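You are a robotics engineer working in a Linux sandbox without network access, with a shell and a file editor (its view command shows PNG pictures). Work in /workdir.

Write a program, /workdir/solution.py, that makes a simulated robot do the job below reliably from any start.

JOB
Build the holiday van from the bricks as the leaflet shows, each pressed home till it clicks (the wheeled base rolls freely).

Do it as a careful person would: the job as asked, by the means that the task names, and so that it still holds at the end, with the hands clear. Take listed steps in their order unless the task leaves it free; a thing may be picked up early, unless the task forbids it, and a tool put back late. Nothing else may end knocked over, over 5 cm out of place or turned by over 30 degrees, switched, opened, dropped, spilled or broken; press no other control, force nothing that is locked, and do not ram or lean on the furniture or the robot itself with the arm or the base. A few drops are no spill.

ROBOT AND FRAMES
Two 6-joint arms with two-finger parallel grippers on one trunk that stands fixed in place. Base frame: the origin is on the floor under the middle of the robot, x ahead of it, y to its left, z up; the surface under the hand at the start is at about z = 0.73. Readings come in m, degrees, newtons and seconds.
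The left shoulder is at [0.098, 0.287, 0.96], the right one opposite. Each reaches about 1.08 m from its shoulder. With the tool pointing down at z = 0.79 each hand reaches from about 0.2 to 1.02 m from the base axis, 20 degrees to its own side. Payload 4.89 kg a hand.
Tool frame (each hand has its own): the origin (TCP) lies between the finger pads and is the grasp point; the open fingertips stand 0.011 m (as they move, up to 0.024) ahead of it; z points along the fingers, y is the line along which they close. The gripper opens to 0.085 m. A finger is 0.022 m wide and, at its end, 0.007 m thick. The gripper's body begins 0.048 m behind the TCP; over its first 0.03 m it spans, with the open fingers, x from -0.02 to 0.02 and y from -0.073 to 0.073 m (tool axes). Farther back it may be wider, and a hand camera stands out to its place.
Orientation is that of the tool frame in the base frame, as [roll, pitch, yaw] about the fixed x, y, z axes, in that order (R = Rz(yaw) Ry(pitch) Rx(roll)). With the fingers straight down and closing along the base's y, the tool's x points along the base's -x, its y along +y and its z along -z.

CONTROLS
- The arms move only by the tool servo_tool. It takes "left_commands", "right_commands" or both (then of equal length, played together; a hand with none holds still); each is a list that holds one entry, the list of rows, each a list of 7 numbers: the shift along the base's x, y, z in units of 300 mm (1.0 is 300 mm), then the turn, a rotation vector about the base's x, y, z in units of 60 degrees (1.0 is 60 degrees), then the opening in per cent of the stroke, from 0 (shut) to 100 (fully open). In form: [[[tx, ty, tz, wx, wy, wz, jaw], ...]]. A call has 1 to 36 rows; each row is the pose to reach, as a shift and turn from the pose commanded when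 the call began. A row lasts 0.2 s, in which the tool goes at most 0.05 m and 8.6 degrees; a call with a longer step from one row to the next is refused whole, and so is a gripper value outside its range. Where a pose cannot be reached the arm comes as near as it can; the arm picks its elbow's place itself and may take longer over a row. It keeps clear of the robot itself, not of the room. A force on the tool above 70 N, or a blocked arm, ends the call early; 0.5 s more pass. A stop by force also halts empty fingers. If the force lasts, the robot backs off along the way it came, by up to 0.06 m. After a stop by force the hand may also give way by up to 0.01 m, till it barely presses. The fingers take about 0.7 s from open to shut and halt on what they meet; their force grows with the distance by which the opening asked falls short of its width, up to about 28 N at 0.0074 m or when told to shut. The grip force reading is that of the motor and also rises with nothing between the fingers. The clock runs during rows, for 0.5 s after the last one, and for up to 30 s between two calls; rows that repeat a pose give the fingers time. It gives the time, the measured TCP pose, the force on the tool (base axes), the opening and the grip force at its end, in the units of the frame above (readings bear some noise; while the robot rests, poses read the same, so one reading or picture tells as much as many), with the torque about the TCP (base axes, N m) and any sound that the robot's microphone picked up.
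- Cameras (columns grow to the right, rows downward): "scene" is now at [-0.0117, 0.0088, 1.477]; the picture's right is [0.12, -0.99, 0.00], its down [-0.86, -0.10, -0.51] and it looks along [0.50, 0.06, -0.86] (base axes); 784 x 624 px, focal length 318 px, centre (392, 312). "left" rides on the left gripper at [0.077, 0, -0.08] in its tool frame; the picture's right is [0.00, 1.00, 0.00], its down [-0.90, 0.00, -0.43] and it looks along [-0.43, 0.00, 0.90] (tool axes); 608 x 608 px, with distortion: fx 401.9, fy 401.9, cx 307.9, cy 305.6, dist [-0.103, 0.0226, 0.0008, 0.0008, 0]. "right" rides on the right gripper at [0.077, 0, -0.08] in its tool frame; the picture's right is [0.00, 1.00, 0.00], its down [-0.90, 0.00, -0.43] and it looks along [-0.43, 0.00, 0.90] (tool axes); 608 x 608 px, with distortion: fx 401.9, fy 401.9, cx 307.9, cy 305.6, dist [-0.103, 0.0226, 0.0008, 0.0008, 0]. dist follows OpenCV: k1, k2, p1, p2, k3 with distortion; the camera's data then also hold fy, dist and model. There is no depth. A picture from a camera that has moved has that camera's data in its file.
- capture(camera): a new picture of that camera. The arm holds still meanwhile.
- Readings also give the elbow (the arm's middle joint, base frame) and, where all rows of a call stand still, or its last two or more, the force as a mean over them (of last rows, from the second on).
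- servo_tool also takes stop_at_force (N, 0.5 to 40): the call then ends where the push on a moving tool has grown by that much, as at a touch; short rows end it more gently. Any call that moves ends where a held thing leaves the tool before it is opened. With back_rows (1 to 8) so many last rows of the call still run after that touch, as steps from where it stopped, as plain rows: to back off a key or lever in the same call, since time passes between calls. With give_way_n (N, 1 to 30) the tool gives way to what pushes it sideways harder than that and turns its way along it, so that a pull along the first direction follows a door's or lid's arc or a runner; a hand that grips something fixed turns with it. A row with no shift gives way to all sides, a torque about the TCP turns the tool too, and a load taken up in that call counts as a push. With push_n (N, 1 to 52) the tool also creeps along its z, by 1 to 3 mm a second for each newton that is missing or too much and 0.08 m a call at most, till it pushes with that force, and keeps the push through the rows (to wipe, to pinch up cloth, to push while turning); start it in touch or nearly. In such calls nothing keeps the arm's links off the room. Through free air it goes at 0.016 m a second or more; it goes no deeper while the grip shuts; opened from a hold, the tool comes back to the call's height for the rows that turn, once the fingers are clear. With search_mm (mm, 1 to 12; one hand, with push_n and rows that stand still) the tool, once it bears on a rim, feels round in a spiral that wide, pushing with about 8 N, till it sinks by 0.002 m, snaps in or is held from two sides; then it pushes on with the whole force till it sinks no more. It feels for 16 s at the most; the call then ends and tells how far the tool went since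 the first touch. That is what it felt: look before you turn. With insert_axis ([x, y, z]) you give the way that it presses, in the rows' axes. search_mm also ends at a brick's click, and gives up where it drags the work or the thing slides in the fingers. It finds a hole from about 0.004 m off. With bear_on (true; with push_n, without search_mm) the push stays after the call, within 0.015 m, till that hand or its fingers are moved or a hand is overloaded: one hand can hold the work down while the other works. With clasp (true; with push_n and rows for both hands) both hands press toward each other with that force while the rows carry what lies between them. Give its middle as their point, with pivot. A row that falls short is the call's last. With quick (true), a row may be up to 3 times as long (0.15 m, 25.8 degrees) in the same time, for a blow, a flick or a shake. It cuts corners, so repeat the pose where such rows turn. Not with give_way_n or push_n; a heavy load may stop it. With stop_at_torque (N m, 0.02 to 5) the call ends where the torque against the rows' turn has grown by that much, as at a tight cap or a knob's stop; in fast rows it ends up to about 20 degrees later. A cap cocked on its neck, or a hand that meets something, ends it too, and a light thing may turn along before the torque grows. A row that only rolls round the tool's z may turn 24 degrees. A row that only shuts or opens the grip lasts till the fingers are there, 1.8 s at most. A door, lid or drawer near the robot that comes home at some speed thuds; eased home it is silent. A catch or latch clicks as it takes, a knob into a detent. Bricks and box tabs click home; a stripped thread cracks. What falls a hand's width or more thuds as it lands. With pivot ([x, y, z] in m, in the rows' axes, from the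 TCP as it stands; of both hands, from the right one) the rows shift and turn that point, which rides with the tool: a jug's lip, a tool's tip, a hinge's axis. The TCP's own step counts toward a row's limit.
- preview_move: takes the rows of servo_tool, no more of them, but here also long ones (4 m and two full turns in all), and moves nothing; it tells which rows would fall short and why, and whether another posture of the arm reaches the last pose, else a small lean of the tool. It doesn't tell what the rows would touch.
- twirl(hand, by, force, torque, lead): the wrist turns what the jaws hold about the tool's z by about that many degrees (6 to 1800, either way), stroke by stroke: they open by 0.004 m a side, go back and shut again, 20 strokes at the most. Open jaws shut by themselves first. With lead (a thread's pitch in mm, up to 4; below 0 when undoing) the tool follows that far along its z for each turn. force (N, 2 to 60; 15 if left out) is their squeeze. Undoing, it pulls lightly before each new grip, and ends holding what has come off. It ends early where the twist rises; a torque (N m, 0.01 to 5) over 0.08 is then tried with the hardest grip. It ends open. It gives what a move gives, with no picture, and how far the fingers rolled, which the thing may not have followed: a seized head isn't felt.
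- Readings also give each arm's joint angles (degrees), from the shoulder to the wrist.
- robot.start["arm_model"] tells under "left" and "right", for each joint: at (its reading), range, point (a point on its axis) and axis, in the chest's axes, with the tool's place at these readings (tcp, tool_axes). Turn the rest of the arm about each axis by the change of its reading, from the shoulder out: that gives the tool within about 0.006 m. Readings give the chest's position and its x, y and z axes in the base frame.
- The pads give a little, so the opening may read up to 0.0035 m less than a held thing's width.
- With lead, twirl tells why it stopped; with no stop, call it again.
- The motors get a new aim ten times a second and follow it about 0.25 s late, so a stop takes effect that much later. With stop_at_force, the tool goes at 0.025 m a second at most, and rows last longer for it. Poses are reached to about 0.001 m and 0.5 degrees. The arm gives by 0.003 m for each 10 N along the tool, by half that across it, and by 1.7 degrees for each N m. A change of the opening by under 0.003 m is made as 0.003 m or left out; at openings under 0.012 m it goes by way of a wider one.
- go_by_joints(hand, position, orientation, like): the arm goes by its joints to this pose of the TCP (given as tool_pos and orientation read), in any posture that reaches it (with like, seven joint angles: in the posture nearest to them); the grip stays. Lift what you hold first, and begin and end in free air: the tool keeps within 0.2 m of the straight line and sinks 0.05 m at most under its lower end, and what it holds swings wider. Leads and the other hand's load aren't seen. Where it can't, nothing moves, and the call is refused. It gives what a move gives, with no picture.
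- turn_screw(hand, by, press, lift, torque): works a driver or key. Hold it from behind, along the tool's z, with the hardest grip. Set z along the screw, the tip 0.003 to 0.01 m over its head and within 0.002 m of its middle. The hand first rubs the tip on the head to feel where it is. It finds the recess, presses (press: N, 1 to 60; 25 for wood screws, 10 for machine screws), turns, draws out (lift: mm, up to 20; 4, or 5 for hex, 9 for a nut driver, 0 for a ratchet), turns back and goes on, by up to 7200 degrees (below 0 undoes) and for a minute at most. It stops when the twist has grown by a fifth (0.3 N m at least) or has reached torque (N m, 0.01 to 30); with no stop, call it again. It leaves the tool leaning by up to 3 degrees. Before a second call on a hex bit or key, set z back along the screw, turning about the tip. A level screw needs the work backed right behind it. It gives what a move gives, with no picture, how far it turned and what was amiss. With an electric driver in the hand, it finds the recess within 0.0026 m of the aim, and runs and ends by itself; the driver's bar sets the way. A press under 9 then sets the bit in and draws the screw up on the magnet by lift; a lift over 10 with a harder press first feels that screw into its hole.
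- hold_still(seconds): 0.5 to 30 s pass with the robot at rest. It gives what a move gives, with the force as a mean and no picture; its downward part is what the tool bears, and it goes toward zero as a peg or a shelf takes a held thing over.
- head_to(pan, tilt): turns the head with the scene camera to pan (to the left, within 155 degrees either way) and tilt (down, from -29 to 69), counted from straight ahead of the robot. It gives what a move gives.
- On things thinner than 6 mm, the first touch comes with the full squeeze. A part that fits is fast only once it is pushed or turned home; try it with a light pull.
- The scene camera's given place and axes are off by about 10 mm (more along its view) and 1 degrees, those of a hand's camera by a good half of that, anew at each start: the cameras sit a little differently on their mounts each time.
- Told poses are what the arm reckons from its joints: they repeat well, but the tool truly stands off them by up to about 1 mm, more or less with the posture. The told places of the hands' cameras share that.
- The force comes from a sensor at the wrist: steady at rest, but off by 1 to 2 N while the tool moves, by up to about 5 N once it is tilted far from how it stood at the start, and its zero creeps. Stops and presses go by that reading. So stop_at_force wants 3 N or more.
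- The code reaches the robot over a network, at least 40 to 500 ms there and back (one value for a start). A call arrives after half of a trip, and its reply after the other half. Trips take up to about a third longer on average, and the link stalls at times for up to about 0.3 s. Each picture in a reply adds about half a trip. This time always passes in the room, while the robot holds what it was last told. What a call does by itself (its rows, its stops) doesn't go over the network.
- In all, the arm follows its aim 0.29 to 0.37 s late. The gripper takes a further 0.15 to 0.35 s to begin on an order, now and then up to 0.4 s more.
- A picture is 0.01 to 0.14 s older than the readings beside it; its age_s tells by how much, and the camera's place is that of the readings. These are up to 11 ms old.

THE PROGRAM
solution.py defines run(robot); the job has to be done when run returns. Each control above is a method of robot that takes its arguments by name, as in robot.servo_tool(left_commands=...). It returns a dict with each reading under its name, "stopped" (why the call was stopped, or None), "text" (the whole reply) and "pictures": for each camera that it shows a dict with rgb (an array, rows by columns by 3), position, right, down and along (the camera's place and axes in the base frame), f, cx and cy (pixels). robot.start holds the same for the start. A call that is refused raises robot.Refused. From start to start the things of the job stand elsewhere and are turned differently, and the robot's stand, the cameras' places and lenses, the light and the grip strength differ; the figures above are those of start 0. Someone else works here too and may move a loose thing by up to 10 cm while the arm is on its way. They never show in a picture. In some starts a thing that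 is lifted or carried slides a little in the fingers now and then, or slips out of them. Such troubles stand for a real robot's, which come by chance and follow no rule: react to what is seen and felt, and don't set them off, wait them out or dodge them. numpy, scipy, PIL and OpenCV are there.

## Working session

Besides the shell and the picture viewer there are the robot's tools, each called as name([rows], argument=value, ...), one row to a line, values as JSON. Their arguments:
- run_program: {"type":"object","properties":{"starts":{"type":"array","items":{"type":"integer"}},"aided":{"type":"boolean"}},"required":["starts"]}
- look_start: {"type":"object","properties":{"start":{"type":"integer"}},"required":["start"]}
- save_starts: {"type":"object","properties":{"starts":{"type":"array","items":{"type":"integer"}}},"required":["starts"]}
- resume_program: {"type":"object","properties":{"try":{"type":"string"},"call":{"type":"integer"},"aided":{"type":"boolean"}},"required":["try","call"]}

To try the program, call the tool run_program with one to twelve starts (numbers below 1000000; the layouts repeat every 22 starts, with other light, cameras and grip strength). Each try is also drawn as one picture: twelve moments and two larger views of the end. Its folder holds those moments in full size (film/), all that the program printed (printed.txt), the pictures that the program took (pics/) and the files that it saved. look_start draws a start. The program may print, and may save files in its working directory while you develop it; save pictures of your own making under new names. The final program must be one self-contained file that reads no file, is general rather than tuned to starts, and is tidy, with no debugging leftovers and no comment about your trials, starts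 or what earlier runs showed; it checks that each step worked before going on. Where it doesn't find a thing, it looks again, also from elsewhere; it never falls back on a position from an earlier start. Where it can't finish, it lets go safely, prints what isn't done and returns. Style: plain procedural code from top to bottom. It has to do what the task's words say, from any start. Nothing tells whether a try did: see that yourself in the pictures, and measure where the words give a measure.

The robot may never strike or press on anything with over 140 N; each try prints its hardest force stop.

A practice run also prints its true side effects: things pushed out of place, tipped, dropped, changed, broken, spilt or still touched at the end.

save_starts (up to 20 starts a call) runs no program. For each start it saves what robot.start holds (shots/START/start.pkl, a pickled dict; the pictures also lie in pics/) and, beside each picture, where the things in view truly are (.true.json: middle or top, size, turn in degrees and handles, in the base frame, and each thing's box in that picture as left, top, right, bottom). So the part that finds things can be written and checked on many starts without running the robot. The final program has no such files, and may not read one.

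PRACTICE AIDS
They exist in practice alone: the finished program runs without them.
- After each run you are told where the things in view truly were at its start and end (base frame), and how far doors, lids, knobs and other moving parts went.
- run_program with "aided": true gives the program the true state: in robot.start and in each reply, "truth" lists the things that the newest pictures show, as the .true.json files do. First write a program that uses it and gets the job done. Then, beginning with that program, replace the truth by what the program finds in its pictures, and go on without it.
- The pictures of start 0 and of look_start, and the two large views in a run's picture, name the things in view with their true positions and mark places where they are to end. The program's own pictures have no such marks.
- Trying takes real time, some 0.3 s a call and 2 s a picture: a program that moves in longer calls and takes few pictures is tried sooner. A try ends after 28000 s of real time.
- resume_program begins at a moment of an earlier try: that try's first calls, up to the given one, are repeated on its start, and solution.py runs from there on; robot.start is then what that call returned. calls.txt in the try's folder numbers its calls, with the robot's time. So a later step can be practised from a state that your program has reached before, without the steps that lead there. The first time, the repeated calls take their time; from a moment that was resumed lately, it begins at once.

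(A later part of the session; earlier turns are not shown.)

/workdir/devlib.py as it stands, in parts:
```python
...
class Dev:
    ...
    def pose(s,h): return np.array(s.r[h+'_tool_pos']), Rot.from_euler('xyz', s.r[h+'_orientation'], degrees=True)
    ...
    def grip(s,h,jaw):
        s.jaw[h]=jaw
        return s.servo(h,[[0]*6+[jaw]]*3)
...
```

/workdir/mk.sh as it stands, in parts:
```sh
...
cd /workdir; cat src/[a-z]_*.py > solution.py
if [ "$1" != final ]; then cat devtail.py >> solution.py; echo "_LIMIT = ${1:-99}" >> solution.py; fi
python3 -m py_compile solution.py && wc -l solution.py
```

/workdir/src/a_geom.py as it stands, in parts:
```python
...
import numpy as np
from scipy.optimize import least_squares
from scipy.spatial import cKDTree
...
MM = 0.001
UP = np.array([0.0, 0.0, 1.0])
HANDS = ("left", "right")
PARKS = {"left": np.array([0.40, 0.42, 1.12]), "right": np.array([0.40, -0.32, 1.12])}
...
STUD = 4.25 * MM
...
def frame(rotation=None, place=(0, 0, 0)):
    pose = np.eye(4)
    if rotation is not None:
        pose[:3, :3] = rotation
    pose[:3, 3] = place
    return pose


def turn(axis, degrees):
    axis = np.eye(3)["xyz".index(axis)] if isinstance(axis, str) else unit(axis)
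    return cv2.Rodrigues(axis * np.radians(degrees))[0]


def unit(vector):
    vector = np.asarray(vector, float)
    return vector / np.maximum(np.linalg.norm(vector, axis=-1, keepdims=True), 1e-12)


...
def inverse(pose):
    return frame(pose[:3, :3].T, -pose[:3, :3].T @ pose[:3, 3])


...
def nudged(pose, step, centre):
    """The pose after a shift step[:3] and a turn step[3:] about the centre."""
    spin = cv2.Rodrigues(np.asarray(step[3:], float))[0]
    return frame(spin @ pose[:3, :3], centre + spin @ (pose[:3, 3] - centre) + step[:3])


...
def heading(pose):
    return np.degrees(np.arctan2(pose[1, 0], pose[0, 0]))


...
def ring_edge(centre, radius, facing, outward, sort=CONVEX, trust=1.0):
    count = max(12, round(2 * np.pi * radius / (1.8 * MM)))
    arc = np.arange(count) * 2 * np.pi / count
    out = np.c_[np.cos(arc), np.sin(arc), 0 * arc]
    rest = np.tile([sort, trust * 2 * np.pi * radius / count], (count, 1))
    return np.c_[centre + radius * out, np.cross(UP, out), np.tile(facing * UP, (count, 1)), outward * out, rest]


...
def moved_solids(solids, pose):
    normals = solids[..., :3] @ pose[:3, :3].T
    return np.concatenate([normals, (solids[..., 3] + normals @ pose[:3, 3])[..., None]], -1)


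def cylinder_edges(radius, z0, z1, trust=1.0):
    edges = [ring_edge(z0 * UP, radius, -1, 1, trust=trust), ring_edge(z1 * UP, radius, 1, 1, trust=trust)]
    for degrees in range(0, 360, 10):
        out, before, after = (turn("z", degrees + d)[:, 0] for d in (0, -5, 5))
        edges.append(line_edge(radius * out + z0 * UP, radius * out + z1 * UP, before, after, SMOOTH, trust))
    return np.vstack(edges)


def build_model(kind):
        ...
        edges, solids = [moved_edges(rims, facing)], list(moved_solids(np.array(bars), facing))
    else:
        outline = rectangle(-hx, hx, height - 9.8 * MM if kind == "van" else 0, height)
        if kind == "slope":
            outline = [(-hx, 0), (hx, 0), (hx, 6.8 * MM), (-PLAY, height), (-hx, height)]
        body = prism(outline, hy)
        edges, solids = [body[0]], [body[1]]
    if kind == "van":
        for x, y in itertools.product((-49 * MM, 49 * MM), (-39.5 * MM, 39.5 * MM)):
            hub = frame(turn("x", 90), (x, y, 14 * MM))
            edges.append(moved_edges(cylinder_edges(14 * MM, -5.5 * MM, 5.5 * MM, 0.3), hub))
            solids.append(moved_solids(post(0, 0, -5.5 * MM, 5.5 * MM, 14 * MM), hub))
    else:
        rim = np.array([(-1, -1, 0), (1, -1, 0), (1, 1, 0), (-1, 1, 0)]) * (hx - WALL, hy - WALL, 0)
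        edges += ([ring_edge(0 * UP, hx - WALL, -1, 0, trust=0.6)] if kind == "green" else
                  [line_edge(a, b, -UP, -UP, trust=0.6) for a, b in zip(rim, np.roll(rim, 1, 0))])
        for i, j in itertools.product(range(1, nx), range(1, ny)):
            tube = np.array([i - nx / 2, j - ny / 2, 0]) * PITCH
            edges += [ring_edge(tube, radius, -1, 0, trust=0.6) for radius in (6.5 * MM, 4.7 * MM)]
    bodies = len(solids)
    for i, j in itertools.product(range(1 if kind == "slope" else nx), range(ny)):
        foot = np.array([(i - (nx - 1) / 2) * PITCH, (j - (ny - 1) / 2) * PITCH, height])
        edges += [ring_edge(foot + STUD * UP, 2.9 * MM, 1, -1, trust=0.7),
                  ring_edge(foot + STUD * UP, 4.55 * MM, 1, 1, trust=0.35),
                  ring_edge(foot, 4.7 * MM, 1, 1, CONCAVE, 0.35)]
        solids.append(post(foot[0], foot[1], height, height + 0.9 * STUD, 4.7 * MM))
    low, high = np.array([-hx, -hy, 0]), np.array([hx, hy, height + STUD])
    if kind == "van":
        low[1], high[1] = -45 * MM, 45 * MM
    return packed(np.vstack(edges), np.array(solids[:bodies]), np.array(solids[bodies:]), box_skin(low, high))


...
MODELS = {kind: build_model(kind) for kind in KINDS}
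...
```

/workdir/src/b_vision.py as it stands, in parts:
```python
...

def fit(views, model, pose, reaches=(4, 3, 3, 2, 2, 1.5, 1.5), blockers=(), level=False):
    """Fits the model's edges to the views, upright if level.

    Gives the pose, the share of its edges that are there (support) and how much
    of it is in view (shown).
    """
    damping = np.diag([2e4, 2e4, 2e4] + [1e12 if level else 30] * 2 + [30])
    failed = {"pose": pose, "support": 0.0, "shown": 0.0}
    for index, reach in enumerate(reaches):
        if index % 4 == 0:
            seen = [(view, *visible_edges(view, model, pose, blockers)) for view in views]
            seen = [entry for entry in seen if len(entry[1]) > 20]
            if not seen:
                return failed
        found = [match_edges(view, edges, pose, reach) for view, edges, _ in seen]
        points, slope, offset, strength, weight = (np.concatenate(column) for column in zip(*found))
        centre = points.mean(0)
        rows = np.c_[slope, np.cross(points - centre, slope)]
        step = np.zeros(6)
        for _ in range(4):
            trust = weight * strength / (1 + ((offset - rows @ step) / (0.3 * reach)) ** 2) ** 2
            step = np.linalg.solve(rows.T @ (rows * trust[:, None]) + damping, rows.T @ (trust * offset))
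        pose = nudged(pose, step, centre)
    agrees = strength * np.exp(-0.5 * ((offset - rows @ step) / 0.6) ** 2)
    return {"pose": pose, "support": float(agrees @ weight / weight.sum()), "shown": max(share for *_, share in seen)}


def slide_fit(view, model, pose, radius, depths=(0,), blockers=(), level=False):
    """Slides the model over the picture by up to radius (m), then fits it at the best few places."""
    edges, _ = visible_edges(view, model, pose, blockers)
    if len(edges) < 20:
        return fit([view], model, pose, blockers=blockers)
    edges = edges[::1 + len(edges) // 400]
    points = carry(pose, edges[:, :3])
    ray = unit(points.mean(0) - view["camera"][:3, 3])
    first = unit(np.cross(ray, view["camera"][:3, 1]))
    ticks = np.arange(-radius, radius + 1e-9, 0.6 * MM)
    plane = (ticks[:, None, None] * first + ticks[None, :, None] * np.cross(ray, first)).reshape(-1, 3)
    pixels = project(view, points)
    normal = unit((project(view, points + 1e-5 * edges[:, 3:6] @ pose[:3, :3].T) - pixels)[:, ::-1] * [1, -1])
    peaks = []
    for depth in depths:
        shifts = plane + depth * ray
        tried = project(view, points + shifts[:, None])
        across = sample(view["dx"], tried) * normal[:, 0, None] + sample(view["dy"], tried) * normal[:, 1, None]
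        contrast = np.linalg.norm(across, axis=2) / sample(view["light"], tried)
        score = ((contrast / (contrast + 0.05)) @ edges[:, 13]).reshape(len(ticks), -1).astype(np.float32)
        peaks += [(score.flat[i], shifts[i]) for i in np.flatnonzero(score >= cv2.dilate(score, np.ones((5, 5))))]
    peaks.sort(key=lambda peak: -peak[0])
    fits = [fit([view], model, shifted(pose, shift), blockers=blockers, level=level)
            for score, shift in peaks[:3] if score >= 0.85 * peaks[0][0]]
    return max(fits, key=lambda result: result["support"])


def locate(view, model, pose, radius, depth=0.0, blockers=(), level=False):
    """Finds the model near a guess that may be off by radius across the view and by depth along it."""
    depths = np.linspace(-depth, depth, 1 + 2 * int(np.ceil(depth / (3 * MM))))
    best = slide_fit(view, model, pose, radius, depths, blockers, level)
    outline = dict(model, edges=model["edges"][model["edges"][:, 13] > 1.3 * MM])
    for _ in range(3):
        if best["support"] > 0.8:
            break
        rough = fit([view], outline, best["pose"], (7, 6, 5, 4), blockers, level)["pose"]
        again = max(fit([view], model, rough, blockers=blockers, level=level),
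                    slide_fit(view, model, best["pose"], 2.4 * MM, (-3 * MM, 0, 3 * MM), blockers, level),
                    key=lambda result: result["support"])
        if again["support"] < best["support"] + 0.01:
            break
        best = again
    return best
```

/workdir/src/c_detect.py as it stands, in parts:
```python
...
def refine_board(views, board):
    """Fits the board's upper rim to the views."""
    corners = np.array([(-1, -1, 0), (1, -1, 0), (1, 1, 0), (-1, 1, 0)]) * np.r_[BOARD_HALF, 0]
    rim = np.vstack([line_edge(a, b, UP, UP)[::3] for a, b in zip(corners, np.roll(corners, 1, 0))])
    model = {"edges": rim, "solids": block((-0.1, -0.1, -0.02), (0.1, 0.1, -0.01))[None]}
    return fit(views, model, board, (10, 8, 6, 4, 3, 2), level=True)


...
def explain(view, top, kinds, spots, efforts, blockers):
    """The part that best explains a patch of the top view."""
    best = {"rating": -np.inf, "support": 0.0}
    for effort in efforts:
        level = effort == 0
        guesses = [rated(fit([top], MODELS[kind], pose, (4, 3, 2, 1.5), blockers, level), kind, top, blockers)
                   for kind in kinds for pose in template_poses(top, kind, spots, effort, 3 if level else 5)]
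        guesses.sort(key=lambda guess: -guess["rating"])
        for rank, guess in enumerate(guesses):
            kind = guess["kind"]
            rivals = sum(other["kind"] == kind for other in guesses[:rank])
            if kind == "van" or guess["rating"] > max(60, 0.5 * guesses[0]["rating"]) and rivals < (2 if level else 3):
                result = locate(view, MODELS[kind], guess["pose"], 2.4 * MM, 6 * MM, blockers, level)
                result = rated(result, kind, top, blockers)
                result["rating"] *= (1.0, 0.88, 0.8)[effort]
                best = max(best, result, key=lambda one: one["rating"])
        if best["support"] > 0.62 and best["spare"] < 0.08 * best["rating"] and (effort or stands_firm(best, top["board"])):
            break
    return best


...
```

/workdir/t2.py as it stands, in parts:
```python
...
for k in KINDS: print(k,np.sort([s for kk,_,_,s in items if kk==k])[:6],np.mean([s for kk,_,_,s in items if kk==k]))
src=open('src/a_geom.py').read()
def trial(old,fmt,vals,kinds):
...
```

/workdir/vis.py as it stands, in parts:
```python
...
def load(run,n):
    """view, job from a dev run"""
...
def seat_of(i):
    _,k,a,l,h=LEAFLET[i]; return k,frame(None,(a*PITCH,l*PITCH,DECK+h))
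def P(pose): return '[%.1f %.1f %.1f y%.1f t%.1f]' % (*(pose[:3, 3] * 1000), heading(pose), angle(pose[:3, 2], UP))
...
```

```bash
cd /workdir && cat > ed.py <<'E'
def sub(path, a, b, new):
    s=open(path).read(); i=s.index(a); j=s.index(b,i) if b else len(s); open(path,'w').write(s[:i]+new+s[j:])
def rep(path, a, b, n=1):
    s=open(path).read(); assert s.count(a)==n or n==0 and s.count(a),(a,s.count(a)); open(path,'w').write(s.replace(a,b))
A,B,C,D,E,F,T='src/a_geom.py','src/b_vision.py','src/c_detect.py','src/d_motion.py','src/e_plan.py','src/f_task.py','devtail.py'
E
python3 - <<'X'
from ed import *
rep(B,'''blockers=(), level=False):
    """Fits the model's edges to the views, upright if level.
''','''blockers=(), spins=FREE):
    """Fits the model's edges to the views, turning it only about the axes spins.
''')
rep(B,'''    damping = np.diag([2e4, 2e4, 2e4] + [1e12 if level else 30] * 2 + [30])
''','''    freedoms = block_diag(np.eye(3), np.reshape(spins, (-1, 3)))
    damping = np.diag([2e4] * 3 + [30] * len(spins))
''')
rep(B,'''        rows = np.c_[slope, np.cross(points - centre, slope)]
        step = np.zeros(6)
''','''        rows = np.c_[slope, np.cross(points - centre, slope)] @ freedoms.T
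        step = np.zeros(len(freedoms))
''')
rep(B,'pose = nudged(pose, step, centre)','pose = nudged(pose, step @ freedoms, centre)')
rep(B,'level=False','spins=FREE',2); rep(B,'level=level','spins=spins',2); rep(B,', level)',', spins)',3)
rep(B,'return fit([view], model, pose, blockers=blockers)','return fit([view], model, pose, blockers=blockers, spins=spins)')
rep(A,'from scipy.optimize','from scipy.linalg import block_diag\nfrom scipy.optimize')
rep(A,'HANDS = (','FREE, LEVEL, FIXED = np.eye(3), [UP], []  # the axes about which a fit may turn a model\nHANDS = (')
rep(C,'level=True','spins=LEVEL')
rep(C,'        level = effort == 0\n','        level, spins = effort == 0, FREE if effort else LEVEL\n')
rep(C,'blockers, level)','blockers, spins)',2)
rep(A,'ring_edge(foot + STUD * UP, 2.9 * MM','ring_edge(foot + 0.97 * STUD * UP, 2.95 * MM')
rep(A,'ring_edge(foot + STUD * UP, 4.55 * MM','ring_edge(foot + 0.97 * STUD * UP, 4.5 * MM')
rep(A,'(-39.5 * MM, 39.5 * MM)','(-40 * MM, 40 * MM)')
rep(A,'cylinder_edges(14 * MM, -5.5 * MM, 5.5 * MM, 0.3)','cylinder_edges(14 * MM, -5.7 * MM, 5.7 * MM, 0.3)')
X
cat > t24.py <<'E'
from vis import *
import sys,re
def upright(pose): return frame(turn('z',heading(pose)),pose[:3,3])
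def squared(grip,pitch=None):
    """grip with only a pitch about tool y"""
    s=np.sign(grip[1,1]); y=np.array([0,s,0.]); z=unit(grip[:3,2]*(1,0,1)); return frame(np.c_[np.cross(y,z),y,z],grip[:3,3])
for run in sys.argv[1:]:
  L=open('runs/%s/log.txt'%run).read().split('\n'); last=None
  for i,l in enumerate(L):
    if 'look ' in l: n=int(l.split('view')[1])
    if 'heard' in l: print('      heard')
    if '= measure' in l and 'slipped' not in l:
        v,job=load(run,n); h=job['held']; m=MODELS[h['kind']]; k,seat=seat_of(len(job['built']))
        old=re.search(r'\[.*\]',l).group(0)
        if float(old[1:].split()[2])>15 and last==len(job['built']): continue
        if last!=len(job['built']): g0=squared(h['grip']); print(k)
        last=len(job['built'])
        vp=upright(job['van']['pose'])
        vb=[moved_solids(MODELS['van']['bodies'],vp)]
        out=[]
        for spins in (FIXED,[v['tool'][:3,1]]):
            r=locate(v,m,v['tool']@frame(g0[:3,:3],h['grip'][:3,3]),3*MM,3*MM,vb,spins)
            if not len(spins):
                ld=[moved_solids(m['solids'],r['pose'])]
                q=locate(v,MODELS['van'],vp,3*MM,3*MM,ld,LEVEL)
            out.append('%.2f %s'%(r['support'],P(inverse(q['pose']@seat)@r['pose'])))
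        print(' %3d F%4.1f old%s | %s | %s van %.2f z%.1f'%(n,job['now'][h['hand']+'_wrist_force'][2],old,*out,q['support'],q['pose'][2,3]*1e3))
E
time python3 t24.py 017_start46
```

```text
brick
  19 F-0.2 old[-0.2 0.1 33.1 y-0.3 t0.6] | 0.70 [-0.3 -0.1 33.0 y-0.1 t0.2] | 0.70 [-0.3 -0.1 33.0 y-0.1 t0.2] van 0.61 z741.4
  20 F 0.8 old[-0.1 0.5 5.4 y-0.1 t0.4] | 0.70 [-0.1 0.5 5.2 y0.1 t0.8] | 0.70 [-0.1 0.5 5.3 y0.1 t0.6] van 0.58 z741.7
  21 F15.1 old[-0.3 -0.1 2.8 y0.1 t0.3] | 0.68 [-0.4 -0.1 2.6 y0.2 t0.4] | 0.69 [-0.4 -0.1 2.6 y0.2 t0.5] van 0.59 z741.9
      heard
brick
  24 F 1.0 old[-0.8 0.2 41.8 y-0.4 t1.0] | 0.63 [-0.7 0.0 41.8 y-0.4 t0.4] | 0.71 [-0.9 0.0 41.9 y-0.4 t1.1] van 0.67 z741.7
  25 F 0.4 old[-1.3 -0.2 5.7 y-0.1 t0.2] | 0.69 [-0.8 -0.2 6.1 y-0.2 t0.8] | 0.74 [-1.3 -0.2 5.7 y-0.2 t0.3] van 0.65 z741.5
  26 F14.8 old[-0.2 -0.1 3.0 y-0.0 t0.7] | 0.73 [0.2 0.0 3.2 y-0.2 t0.3] | 0.75 [-0.2 0.1 3.0 y-0.2 t0.4] van 0.64 z741.6
      heard
brick
  29 F-0.2 old[1.4 0.2 41.5 y-0.1 t0.2] | 0.67 [1.6 0.1 41.4 y0.0 t0.1] | 0.69 [1.5 0.1 41.5 y0.0 t0.4] van 0.70 z741.7
  30 F 0.8 old[1.4 0.0 5.2 y-0.1 t0.3] | 0.63 [1.5 -0.1 5.1 y0.1 t0.5] | 0.69 [1.5 -0.1 5.1 y0.1 t0.2] van 0.66 z741.9
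  31 F16.5 old[-0.5 -0.1 2.7 y-0.0 t0.6] | 0.62 [-0.3 -0.1 2.6 y0.2 t0.2] | 0.66 [-0.4 -0.1 2.7 y0.2 t0.6] van 0.65 z741.9
      heard
slope
  36 F 0.2 old[2.3 -0.1 41.5 y0.1 t0.5] | 0.60 [1.9 -0.1 42.1 y-0.0 t0.0] | 0.70 [2.1 -0.2 41.8 y-0.0 t0.7] van 0.66 z741.1
  37 F 0.6 old[-2.4 -1.6 -1.5 y1.4 t55.8] | 0.64 [0.1 0.1 8.0 y-0.0 t0.6] | 0.70 [1.6 0.0 6.2 y-0.0 t0.3] van 0.65 z741.1
  42 F 0.6 old[1.2 -0.4 6.4 y0.3 t0.3] | 0.61 [2.4 -0.5 5.4 y0.2 t0.6] | 0.66 [1.1 -0.4 6.6 y0.2 t0.2] van 0.64 z741.3
  43 F15.1 old[0.8 -0.8 4.0 y-0.2 t0.2] | 0.62 [2.2 -0.9 2.8 y-0.2 t0.3] | 0.64 [0.7 -0.8 4.2 y-0.2 t0.3] van 0.65 z741.3
  44 F 0.2 old[0.8 -1.0 6.0 y-0.1 t0.3] | 0.62 [2.1 -1.2 4.9 y-0.1 t0.3] | 0.65 [0.7 -1.0 6.2 y-0.1 t0.3] van 0.64 z741.4
  45 F12.9 old[0.3 0.1 2.8 y0.0 t0.4] | 0.60 [-1.1 0.6 4.6 y0.1 t0.6] | 0.67 [0.2 0.1 3.2 y0.1 t0.3] van 0.64 z741.3
  46 F16.1 old[0.3 0.0 0.6 y-0.0 t0.5] | 0.63 [-1.0 0.0 2.2 y0.1 t0.7] | 0.69 [-0.0 0.1 1.1 y0.1 t0.5] van 0.63 z741.2
      heard
windscreen
  49 F 0.4 old[-0.6 0.3 22.4 y0.2 t0.4] | 0.60 [-0.8 0.2 22.5 y0.1 t0.5] | 0.60 [-0.8 0.2 22.5 y0.1 t0.5] van 0.66 z741.3
  50 F 0.4 old[0.4 -0.6 5.1 y0.4 t0.5] | 0.61 [0.1 -0.3 5.2 y0.2 t0.2] | 0.61 [0.3 -0.2 5.0 y0.2 t0.3] van 0.64 z741.2
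      heard
brick
  53 F-0.1 old[-0.1 -0.4 62.5 y0.5 t1.3] | 0.70 [-0.1 -0.4 62.9 y0.4 t1.4] | 0.71 [-0.1 -0.4 62.8 y0.4 t1.3] van 0.68 z741.4
  54 F 0.6 old[-0.0 0.1 6.1 y-0.2 t0.4] | 0.67 [0.0 0.1 6.3 y-0.3 t0.0] | 0.71 [0.1 0.1 6.1 y-0.3 t0.5] van 0.64 z741.2
  55 F12.3 old[-0.3 -0.2 2.9 y0.3 t0.3] | 0.63 [-0.4 -0.2 3.0 y-0.0 t0.6] | 0.68 [-0.3 -0.2 2.9 y-0.0 t0.2] van 0.63 z741.2
      heard
window
  58 F 0.2 old[-1.4 0.2 60.8 y-0.2 t0.6] | 0.68 [-1.4 -0.1 60.9 y-0.1 t0.4] | 0.69 [-1.5 -0.1 60.8 y-0.1 t0.2] van 0.62 z741.6
  60 F 0.7 old[0.2 0.3 5.0 y-0.2 t0.2] | 0.70 [0.5 0.0 5.2 y-0.2 t0.6] | 0.70 [0.3 -0.0 5.1 y-0.2 t0.5] van 0.72 z741.7
  61 F 0.5 old[0.2 0.7 6.1 y-0.2 t0.5] | 0.70 [0.5 -0.0 6.3 y-0.2 t0.6] | 0.69 [0.3 -0.0 6.3 y-0.2 t0.6] van 0.72 z741.7
      heard
window
  64 F-0.6 old[-1.0 -0.4 60.9 y0.1 t0.3] | 0.64 [-1.0 -0.3 60.4 y-0.1 t0.4] | 0.66 [-1.2 -0.3 60.4 y-0.1 t0.3] van 0.53 z742.3
  66 F 0.4 old[-0.1 -0.1 4.9 y-0.8 t0.8] | 0.72 [0.2 0.8 5.0 y-0.9 t0.5] | 0.73 [0.1 0.8 4.9 y-0.9 t0.5] van 0.60 z742.1
  67 F 0.7 old[-0.0 -1.0 5.9 y-0.2 t2.0] | 0.66 [0.2 0.7 6.1 y-0.8 t0.5] | 0.66 [0.0 0.7 6.0 y-0.8 t0.5] van 0.60 z742.1
  68 F16.8 old[-0.2 0.0 4.3 y-0.2 t0.3] | 0.63 [0.1 1.6 4.5 y-1.0 t2.0] | 0.63 [0.1 1.6 4.5 y-1.0 t2.0] van 0.60 z741.8
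  69 F-0.5 old[0.3 0.3 5.9 y-0.2 t0.4] | 0.64 [0.2 1.6 5.9 y-1.0 t2.1] | 0.64 [0.2 1.6 5.9 y-1.0 t2.1] van 0.59 z741.8
  70 F19.0 old[-0.4 0.2 4.1 y0.2 t0.6] | 0.64 [-0.0 1.2 4.3 y-0.5 t1.1] | 0.64 [0.2 1.2 4.4 y-0.5 t1.1] van 0.61 z741.8
  71 F-0.3 old[-0.3 0.6 5.4 y0.1 t0.3] | 0.63 [-0.5 1.7 5.3 y-0.5 t1.1] | 0.64 [0.1 1.7 5.7 y-0.5 t1.1] van 0.59 z741.9
  72 F16.9 old[-0.0 0.1 4.2 y0.2 t0.2] | 0.65 [-0.6 1.3 4.1 y-0.5 t1.4] | 0.68 [0.1 1.3 4.4 y-0.5 t1.3] van 0.61 z741.9
  73 F 0.3 old[0.1 0.2 5.8 y0.3 t0.3] | 0.60 [-0.4 1.2 5.5 y-0.5 t1.5] | 0.63 [0.4 1.2 5.9 y-0.5 t1.4] van 0.60 z742.0
  74 F19.8 old[0.4 -0.1 4.4 y0.3 t0.4] | 0.60 [-0.5 1.1 4.0 y-0.5 t1.4] | 0.64 [0.3 1.1 4.4 y-0.5 t1.1] van 0.60 z741.9
  75 F-0.8 old[-0.1 -0.5 5.3 y0.1 t0.9] | 0.62 [-1.2 0.8 4.7 y-0.5 t1.3] | 0.65 [0.1 0.9 5.4 y-0.6 t1.0] van 0.61 z742.2
  76 F18.0 old[0.4 -0.6 4.2 y-0.4 t0.2] | 0.64 [-0.9 0.9 3.9 y-1.1 t2.2] | 0.70 [0.3 0.9 4.5 y-1.1 t1.9] van 0.60 z741.9
  77 F 0.0 old[-0.4 -0.4 5.1 y-0.5 t0.4] | 0.62 [-1.1 0.8 4.9 y-1.1 t2.2] | 0.65 [0.0 0.8 5.5 y-1.1 t2.0] van 0.59 z742.0
  78 F14.7 old[0.4 0.4 4.4 y0.1 t0.2] | 0.61 [-1.0 1.3 3.6 y-0.7 t1.8] | 0.64 [0.3 1.5 4.4 y-0.7 t1.5] van 0.60 z741.9
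  79 F 0.1 old[-0.3 0.4 5.2 y-0.1 t0.5] | 0.62 [-1.0 1.3 4.9 y-0.7 t1.8] | 0.64 [0.3 1.5 5.7 y-0.7 t1.5] van 0.62 z742.0
      heard
brick
  82 F-0.7 old[-1.2 -0.4 41.3 y-0.3 t0.7] | 0.65 [-1.1 -0.4 41.3 y-0.3 t0.2] | 0.67 [-1.2 -0.4 41.3 y-0.3 t0.5] van 0.50 z741.2
  83 F 0.0 old[-1.4 -0.3 6.0 y0.2 t0.2] | 0.70 [-1.1 -0.6 6.2 y0.4 t0.3] | 0.69 [-1.4 -0.6 6.1 y0.4 t0.1] van 0.46 z741.1
  86 F 0.0 old[-2.0 0.7 5.3 y-0.0 t1.1] | 0.68 [-1.7 0.2 5.6 y-0.0 t0.2] | 0.71 [-1.9 0.2 5.6 y-0.0 t0.2] van 0.47 z741.1
  87 F11.9 old[-0.3 -0.1 2.9 y0.2 t0.3] | 0.70 [-0.1 -0.2 3.1 y0.0 t0.9] | 0.70 [-0.2 -0.2 3.0 y0.0 t0.9] van 0.45 z741.2
real	0m14.963s
user	0m14.635s
sys	0m0.483s
```

```bash
cd /workdir && ls && wc -l src/*.py && cat mon.txt | tail -5 && cat src/a_geom.py
```

```text
__pycache__
devlib.py
devtail.py
ed.py
exp1.py
expcount
fix.pkl
lg.sh
mk.sh
mon.txt
mont.py
o.png
o1.txt
o2.txt
pics
rt4.sh
runs
shots
solution.py
src
start0
t1.py
t10.py
t11.py
t12.py
t13.py
t14.py
t2.py
t20.py
t21.py
t22.py
t23.py
t24.py
t3.py
t4.py
t5.py
t6.py
t7.py
t8.py
t9.py
vis.py
  340 src/a_geom.py
  158 src/b_vision.py
  311 src/c_detect.py
  175 src/d_motion.py
  190 src/e_plan.py
  472 src/f_task.py
 1646 total
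03:21:28 Mem: 3984 335 3464 13 407 3649 0 0.14 0.16 0.20 2/127 4183
"""Builds the holiday van of the leaflet from loose bricks, with two arms.

The bricks are found by fitting their edge models to the pictures of the hand
cameras. Each is set upright if need be, taken, lined up with the van in one
picture that shows both, and pressed home till it clicks.
"""
import itertools

import cv2
import numpy as np
from scipy.linalg import block_diag
from scipy.optimize import least_squares
from scipy.spatial import cKDTree
from scipy.spatial.transform import Rotation

MM = 0.001
UP = np.array([0.0, 0.0, 1.0])
FREE, LEVEL, FIXED = np.eye(3), [UP], []  # the axes about which a fit may turn a model
HANDS = ("left", "right")
PARKS = {"left": np.array([0.40, 0.42, 1.12]), "right": np.array([0.40, -0.32, 1.12])}
STROKE = 85.3 * MM
APPROACH = 0.055
SQUEEZE = 9 * MM  # asked of the fingers beyond a part's width, for their full force
GIVE = 0.45 * MM  # by which the arm yields to each newton of a press

TABLE_Z = 0.730
BOARD_Z = 0.742
BOARD_HALF = np.array([0.17, 0.40])

PITCH = 16 * MM
LAYER = 19.2 * MM
PLATE = 6.4 * MM
STUD = 4.25 * MM
DECK = 31.9 * MM
WALL = 2.4 * MM
PLAY = 0.2 * MM
CAUGHT = 3.5 * MM  # a part less high over its seat than this has the studs inside it
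HOVER = 1.5 * MM

# Studs along x and y, body height and colour. A part's origin is the middle of
# its underside; on the van its x points ahead and the fingers close along its y.
KINDS = {
    "brick": (2, 4, LAYER, "blue"),
    "slope": (2, 4, LAYER, "blue"),
    "windscreen": (1, 4, 2 * LAYER, "white"),
    "window": (3, 1, 2 * LAYER, "white"),
    "plate": (3, 4, PLATE, "white"),
    "red": (2, 2, LAYER, "red"),
    "yellow": (2, 2, LAYER, "yellow"),
    "green": (2, 2, LAYER, "green"),
    "van": (8, 4, DECK, "any"),
}

LOOSE = [kind for kind in KINDS if kind != "van"]

# How far the fingertips stay above a part's underside when it is pressed on.
TIP_ROOM = {"brick": 3 * MM, "slope": 2 * MM, "windscreen": 14 * MM, "window": 16 * MM, "plate": 1.2 * MM,
            "red": 6.5 * MM, "yellow": 6.5 * MM, "green": 6.5 * MM}

# The leaflet: its step, the part, its middle in studs from the middle of the
# base (ahead, left) and its height over the deck.
LEAFLET = [
    (2, "brick", -1, 0, 0),
    (2, "brick", -3, 0, 0),
    (3, "brick", 1, 0, 0),
    (3, "slope", 3, 0, 0),
    (4, "windscreen", 1.5, 0, LAYER),
    (4, "brick", -3, 0, LAYER),
    (5, "window", -0.5, 1.5, LAYER),
    (5, "window", -0.5, -1.5, LAYER),
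    (6, "brick", -3, 0, 2 * LAYER),
    (7, "plate", -2.5, 0, 3 * LAYER),
    (7, "plate", 0.5, 0, 3 * LAYER),
    (8, "yellow", -1, 0, 3 * LAYER + PLATE),
    (8, "red", -3, 0, 3 * LAYER + PLATE),
    (8, "green", 1, 0, 3 * LAYER + PLATE),
]


# ---------------------------------------------------------------- poses

def frame(rotation=None, place=(0, 0, 0)):
    pose = np.eye(4)
    if rotation is not None:
        pose[:3, :3] = rotation
    pose[:3, 3] = place
    return pose


def turn(axis, degrees):
    axis = np.eye(3)["xyz".index(axis)] if isinstance(axis, str) else unit(axis)
    return cv2.Rodrigues(axis * np.radians(degrees))[0]


def unit(vector):
    vector = np.asarray(vector, float)
    return vector / np.maximum(np.linalg.norm(vector, axis=-1, keepdims=True), 1e-12)


def carry(pose, points):
    return np.asarray(points) @ pose[:3, :3].T + pose[:3, 3]


def inverse(pose):
    return frame(pose[:3, :3].T, -pose[:3, :3].T @ pose[:3, 3])


def shifted(pose, by):
    return frame(pose[:3, :3], pose[:3, 3] + by)


def rotvec(rotation):
    return Rotation.from_matrix(rotation).as_rotvec()


def nudged(pose, step, centre):
    """The pose after a shift step[:3] and a turn step[3:] about the centre."""
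    spin = cv2.Rodrigues(np.asarray(step[3:], float))[0]
    return frame(spin @ pose[:3, :3], centre + spin @ (pose[:3, 3] - centre) + step[:3])


def step_between(a, b):
    """The shift and turn that take the pose a to b."""
    return np.r_[b[:3, 3] - a[:3, 3], rotvec(b[:3, :3] @ a[:3, :3].T)]


def angle(a, b):
    return np.degrees(np.arccos(np.clip(unit(a) @ unit(b), -1, 1)))


def heading(pose):
    return np.degrees(np.arctan2(pose[1, 0], pose[0, 0]))


def upright(pose):
    return frame(turn("z", heading(pose)), pose[:3, 3])


def least_turn(a, b):
    """The smallest rotation that takes the direction a to b."""
    return turn(np.cross(a, b), angle(a, b))


DOWN = np.diag([-1.0, 1.0, -1.0])


# ---------------------------------------------------------------- part models

# An edge sample: place, direction, the two faces' normals, type, weighted length.
CONVEX, CONCAVE, SMOOTH = 0, 1, 2


def line_edge(a, b, normal1, normal2, sort=CONVEX, trust=1.0):
    a, b = np.array(a, float), np.array(b, float)
    length = np.linalg.norm(b - a)
    count = max(2, round(length / (1.5 * MM)))
    places = a + np.outer((np.arange(count) + 0.5) / count, b - a)
    rest = np.r_[unit(b - a), normal1, normal2, sort, trust * length / count]
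    return np.c_[places, np.tile(rest, (count, 1))]


def ring_edge(centre, radius, facing, outward, sort=CONVEX, trust=1.0):
    count = max(12, round(2 * np.pi * radius / (1.8 * MM)))
    arc = np.arange(count) * 2 * np.pi / count
    out = np.c_[np.cos(arc), np.sin(arc), 0 * arc]
    rest = np.tile([sort, trust * 2 * np.pi * radius / count], (count, 1))
    return np.c_[centre + radius * out, np.cross(UP, out), np.tile(facing * UP, (count, 1)), outward * out, rest]


def moved_edges(edges, pose):
    turned = edges[:, :12].reshape(-1, 4, 3) @ pose[:3, :3].T
    turned[:, 0] += pose[:3, 3]
    return np.c_[turned.reshape(-1, 12), edges[:, 12:]]


def prism(outline, half, hollow=False):
    """Edges and bounding planes of an anticlockwise (x, z) outline drawn out along y."""
    corners = np.insert(np.array(outline, float), 1, 0, axis=1)
    side = np.array([0.0, 1.0, 0.0])
    normals = unit(np.cross(side, np.roll(corners, -1, 0) - corners))
    faces = -normals if hollow else normals
    edges = []
    for i, corner in enumerate(corners):
        edges.append(line_edge(corner - half * side, corner + half * side, faces[i - 1], faces[i],
                               CONCAVE if hollow else CONVEX, 0.3 if hollow else 1.0))
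        for end in (-side, side):
            edges.append(line_edge(corner + half * end, corners[(i + 1) % len(corners)] + half * end,
                                   faces[i], end, CONVEX, 0.7 if hollow else 1.0))
    planes = np.r_[np.c_[normals, (normals * corners).sum(1)], [[0, 1, 0, half], [0, -1, 0, half]]]
    return np.vstack(edges), np.resize(planes, (10, 4))


def rectangle(x0, x1, z0, z1):
    return [(x0, z0), (x1, z0), (x1, z1), (x0, z1)]


def block(low, high):
    """The bounding planes of a box."""
    return np.resize(np.c_[np.r_[np.eye(3), -np.eye(3)], np.r_[high, -np.array(low)]], (10, 4))


def post(x, y, z0, z1, radius):
    """The bounding planes of an eight-sided post inside an upright cylinder."""
    arc = np.arange(8) * np.pi / 4
    sides = np.c_[np.cos(arc), np.sin(arc), 0 * arc, 0.92 * radius + x * np.cos(arc) + y * np.sin(arc)]
    return np.r_[sides, [[0, 0, 1, z1], [0, 0, -1, -z0]]]


def moved_solids(solids, pose):
    normals = solids[..., :3] @ pose[:3, :3].T
    return np.concatenate([normals, (solids[..., 3] + normals @ pose[:3, 3])[..., None]], -1)


def cylinder_edges(radius, z0, z1, trust=1.0):
    edges = [ring_edge(z0 * UP, radius, -1, 1, trust=trust), ring_edge(z1 * UP, radius, 1, 1, trust=trust)]
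    for degrees in range(0, 360, 10):
        out, before, after = (turn("z", degrees + d)[:, 0] for d in (0, -5, 5))
        edges.append(line_edge(radius * out + z0 * UP, radius * out + z1 * UP, before, after, SMOOTH, trust))
    return np.vstack(edges)


def build_model(kind):
    nx, ny, height, _ = KINDS[kind]
    hx, hy = nx * PITCH / 2 - PLAY, ny * PITCH / 2 - PLAY
    if kind == "green":
        edges, solids = [cylinder_edges(hx, 0, height)], [post(0, 0, 0, height, hx)]
    elif kind in ("window", "windscreen"):
        wide, thin = max(hx, hy), min(hx, hy)
        x, z0, z1 = wide - 4.8 * MM, 6.4 * MM, height - 6.1 * MM
        bars = [block((a, -thin, c), (b, thin, d)) for a, b, c, d in
                ((-wide, wide, 0, z0), (-wide, wide, z1, height), (-wide, -x, 0, height), (x, wide, 0, height))]
        rims = np.r_[prism(rectangle(-wide, wide, 0, height), thin)[0], prism(rectangle(-x, x, z0, z1), thin, True)[0]]
        facing = frame(turn("z", 90 if hy > hx else 0))
        edges, solids = [moved_edges(rims, facing)], list(moved_solids(np.array(bars), facing))
    else:
        outline = rectangle(-hx, hx, height - 9.8 * MM if kind == "van" else 0, height)
        if kind == "slope":
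            outline = [(-hx, 0), (hx, 0), (hx, 6.8 * MM), (-PLAY, height), (-hx, height)]
        body = prism(outline, hy)
        edges, solids = [body[0]], [body[1]]
    if kind == "van":
        for x, y in itertools.product((-49 * MM, 49 * MM), (-40 * MM, 40 * MM)):
            hub = frame(turn("x", 90), (x, y, 14 * MM))
            edges.append(moved_edges(cylinder_edges(14 * MM, -5.7 * MM, 5.7 * MM, 0.3), hub))
            solids.append(moved_solids(post(0, 0, -5.5 * MM, 5.5 * MM, 14 * MM), hub))
    else:
        rim = np.array([(-1, -1, 0), (1, -1, 0), (1, 1, 0), (-1, 1, 0)]) * (hx - WALL, hy - WALL, 0)
        edges += ([ring_edge(0 * UP, hx - WALL, -1, 0, trust=0.6)] if kind == "green" else
                  [line_edge(a, b, -UP, -UP, trust=0.6) for a, b in zip(rim, np.roll(rim, 1, 0))])
        for i, j in itertools.product(range(1, nx), range(1, ny)):
            tube = np.array([i - nx / 2, j - ny / 2, 0]) * PITCH
            edges += [ring_edge(tube, radius, -1, 0, trust=0.6) for radius in (6.5 * MM, 4.7 * MM)]
    bodies = len(solids)
    for i, j in itertools.product(range(1 if kind == "slope" else nx), range(ny)):
        foot = np.array([(i - (nx - 1) / 2) * PITCH, (j - (ny - 1) / 2) * PITCH, height])
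        edges += [ring_edge(foot + 0.97 * STUD * UP, 2.95 * MM, 1, -1, trust=0.7),
                  ring_edge(foot + 0.97 * STUD * UP, 4.5 * MM, 1, 1, trust=0.35),
                  ring_edge(foot, 4.7 * MM, 1, 1, CONCAVE, 0.35)]
        solids.append(post(foot[0], foot[1], height, height + 0.9 * STUD, 4.7 * MM))
    low, high = np.array([-hx, -hy, 0]), np.array([hx, hy, height + STUD])
    if kind == "van":
        low[1], high[1] = -45 * MM, 45 * MM
    return packed(np.vstack(edges), np.array(solids[:bodies]), np.array(solids[bodies:]), box_skin(low, high))


def box_skin(low, high):
    """Points all over the faces of a box."""
    ticks = [np.linspace(a, b, 2 + int((b - a) / (5 * MM))) for a, b in zip(low, high)]
    points = np.array(list(itertools.product(*ticks)))
    return points[((points == low) | (points == high)).any(1)]


def packed(edges, bodies, studs, skin):
    low, high = skin.min(0), skin.max(0)
    return {"edges": edges, "bodies": bodies, "studs": studs, "solids": np.concatenate([bodies, studs]), "skin": skin,
            "high": high, "middle": (low + high) / 2, "corners": np.array(list(itertools.product(*zip(low, high))))}


def within(points, solids, margin=0.0):
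    """Which of the points lie in one of the convex solids."""
    return (solids[..., :3] @ points.T < solids[..., 3, None] + margin).all(1).any(0)


def joined(van, kind, seat):
    """The model of the van with one more part on it."""
    part = MODELS[kind]
    cover = moved_solids(block(part["corners"][0], part["high"] - STUD * UP)[None], seat)
    tops = np.array([[(s[0, 3] - s[4, 3]) / 2, (s[2, 3] - s[6, 3]) / 2, s[8, 3]] for s in van["studs"]])
    return packed(np.r_[van["edges"][~within(van["edges"][:, :3] + MM * UP, cover, -0.5 * MM)],
                        moved_edges(part["edges"][part["edges"][:, 8] + part["edges"][:, 11] > -1.5], seat)],
                  np.r_[van["bodies"], moved_solids(part["bodies"], seat)],
                  np.r_[van["studs"][~within(tops, cover)], moved_solids(part["studs"], seat)],
                  np.r_[van["skin"], carry(seat, part["skin"])])


MODELS = {kind: build_model(kind) for kind in KINDS}


def hidden(points, eye, solids):
    """Which of the points have one of the convex solids between them and the eye."""
    start = (solids[..., 3, None] - 0.1 * MM - solids[..., :3] @ points.T).astype(np.float32)
    rate = (solids[..., :3] @ (eye - points).T).astype(np.float32)
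    rate[np.abs(rate) < 1e-9] = 1e-9
    cross = start / rate
    enter = np.where(rate < 0, cross, 0).max(1)
    leave = np.where(rate > 0, cross, 1).min(1)
    return (np.maximum(enter, 0) < np.minimum(leave, 1)).any(0)


def facing_edges(edges, eye):
    ray = eye - edges[:, :3]
    front1, front2 = (edges[:, 6:9] * ray).sum(1) > 0, (edges[:, 9:12] * ray).sum(1) > 0
    return np.choose(edges[:, 12].astype(int), [front1 | front2, front1 & front2, front1 ^ front2])


def tip_reach(opening):
    """How far the fingertips stand ahead of the TCP at this opening."""
    return np.interp(opening, np.array([0, 16, 32, 47, 64, 75, 85.3]) * MM,
                     np.array([24, 24.4, 23.5, 21.4, 18, 14.7, 10.9]) * MM)


def gripper_boxes(opening):
    """The gripper as boxes (low, high) in the tool frame, the two pads first."""
    half, tip = opening / 2 / MM, tip_reach(opening) / MM
    boxes = []
    for wide, y0, y1, z0, z1 in ((11, half, half + 7.5, tip - 38, tip),
                                 (7.5, half + 7.5, half + 13.5, tip - 38, tip - 6),
                                 (19.5, half, half + 16, tip - 56, tip - 37),
                                 (15, half, half + 33, tip - 62, tip - 43),
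                                 (19.5, 0.6 * half, 74, -92, tip - 56)):
        boxes += [((-wide, y0, z0), (wide, y1, z1)), ((-wide, -y1, z0), (wide, -y0, z1))]
    boxes += [((-20, -42, -100), (20, 42, -48)), ((-56, -38, -240), (38, 38, -82)), ((65, -15, -117), (101, 15, -82))]
    return np.array(boxes, float) * MM


def gripper_points(opening):
    """Points throughout the gripper, in the tool frame."""
    shares = np.array(list(itertools.product(np.linspace(0, 1, 4), (0, 1), (0, 0.3, 1))))
    low, high = gripper_boxes(opening).transpose(1, 0, 2)[:, :, None]
    return (low + shares * (high - low)).reshape(-1, 3)
```

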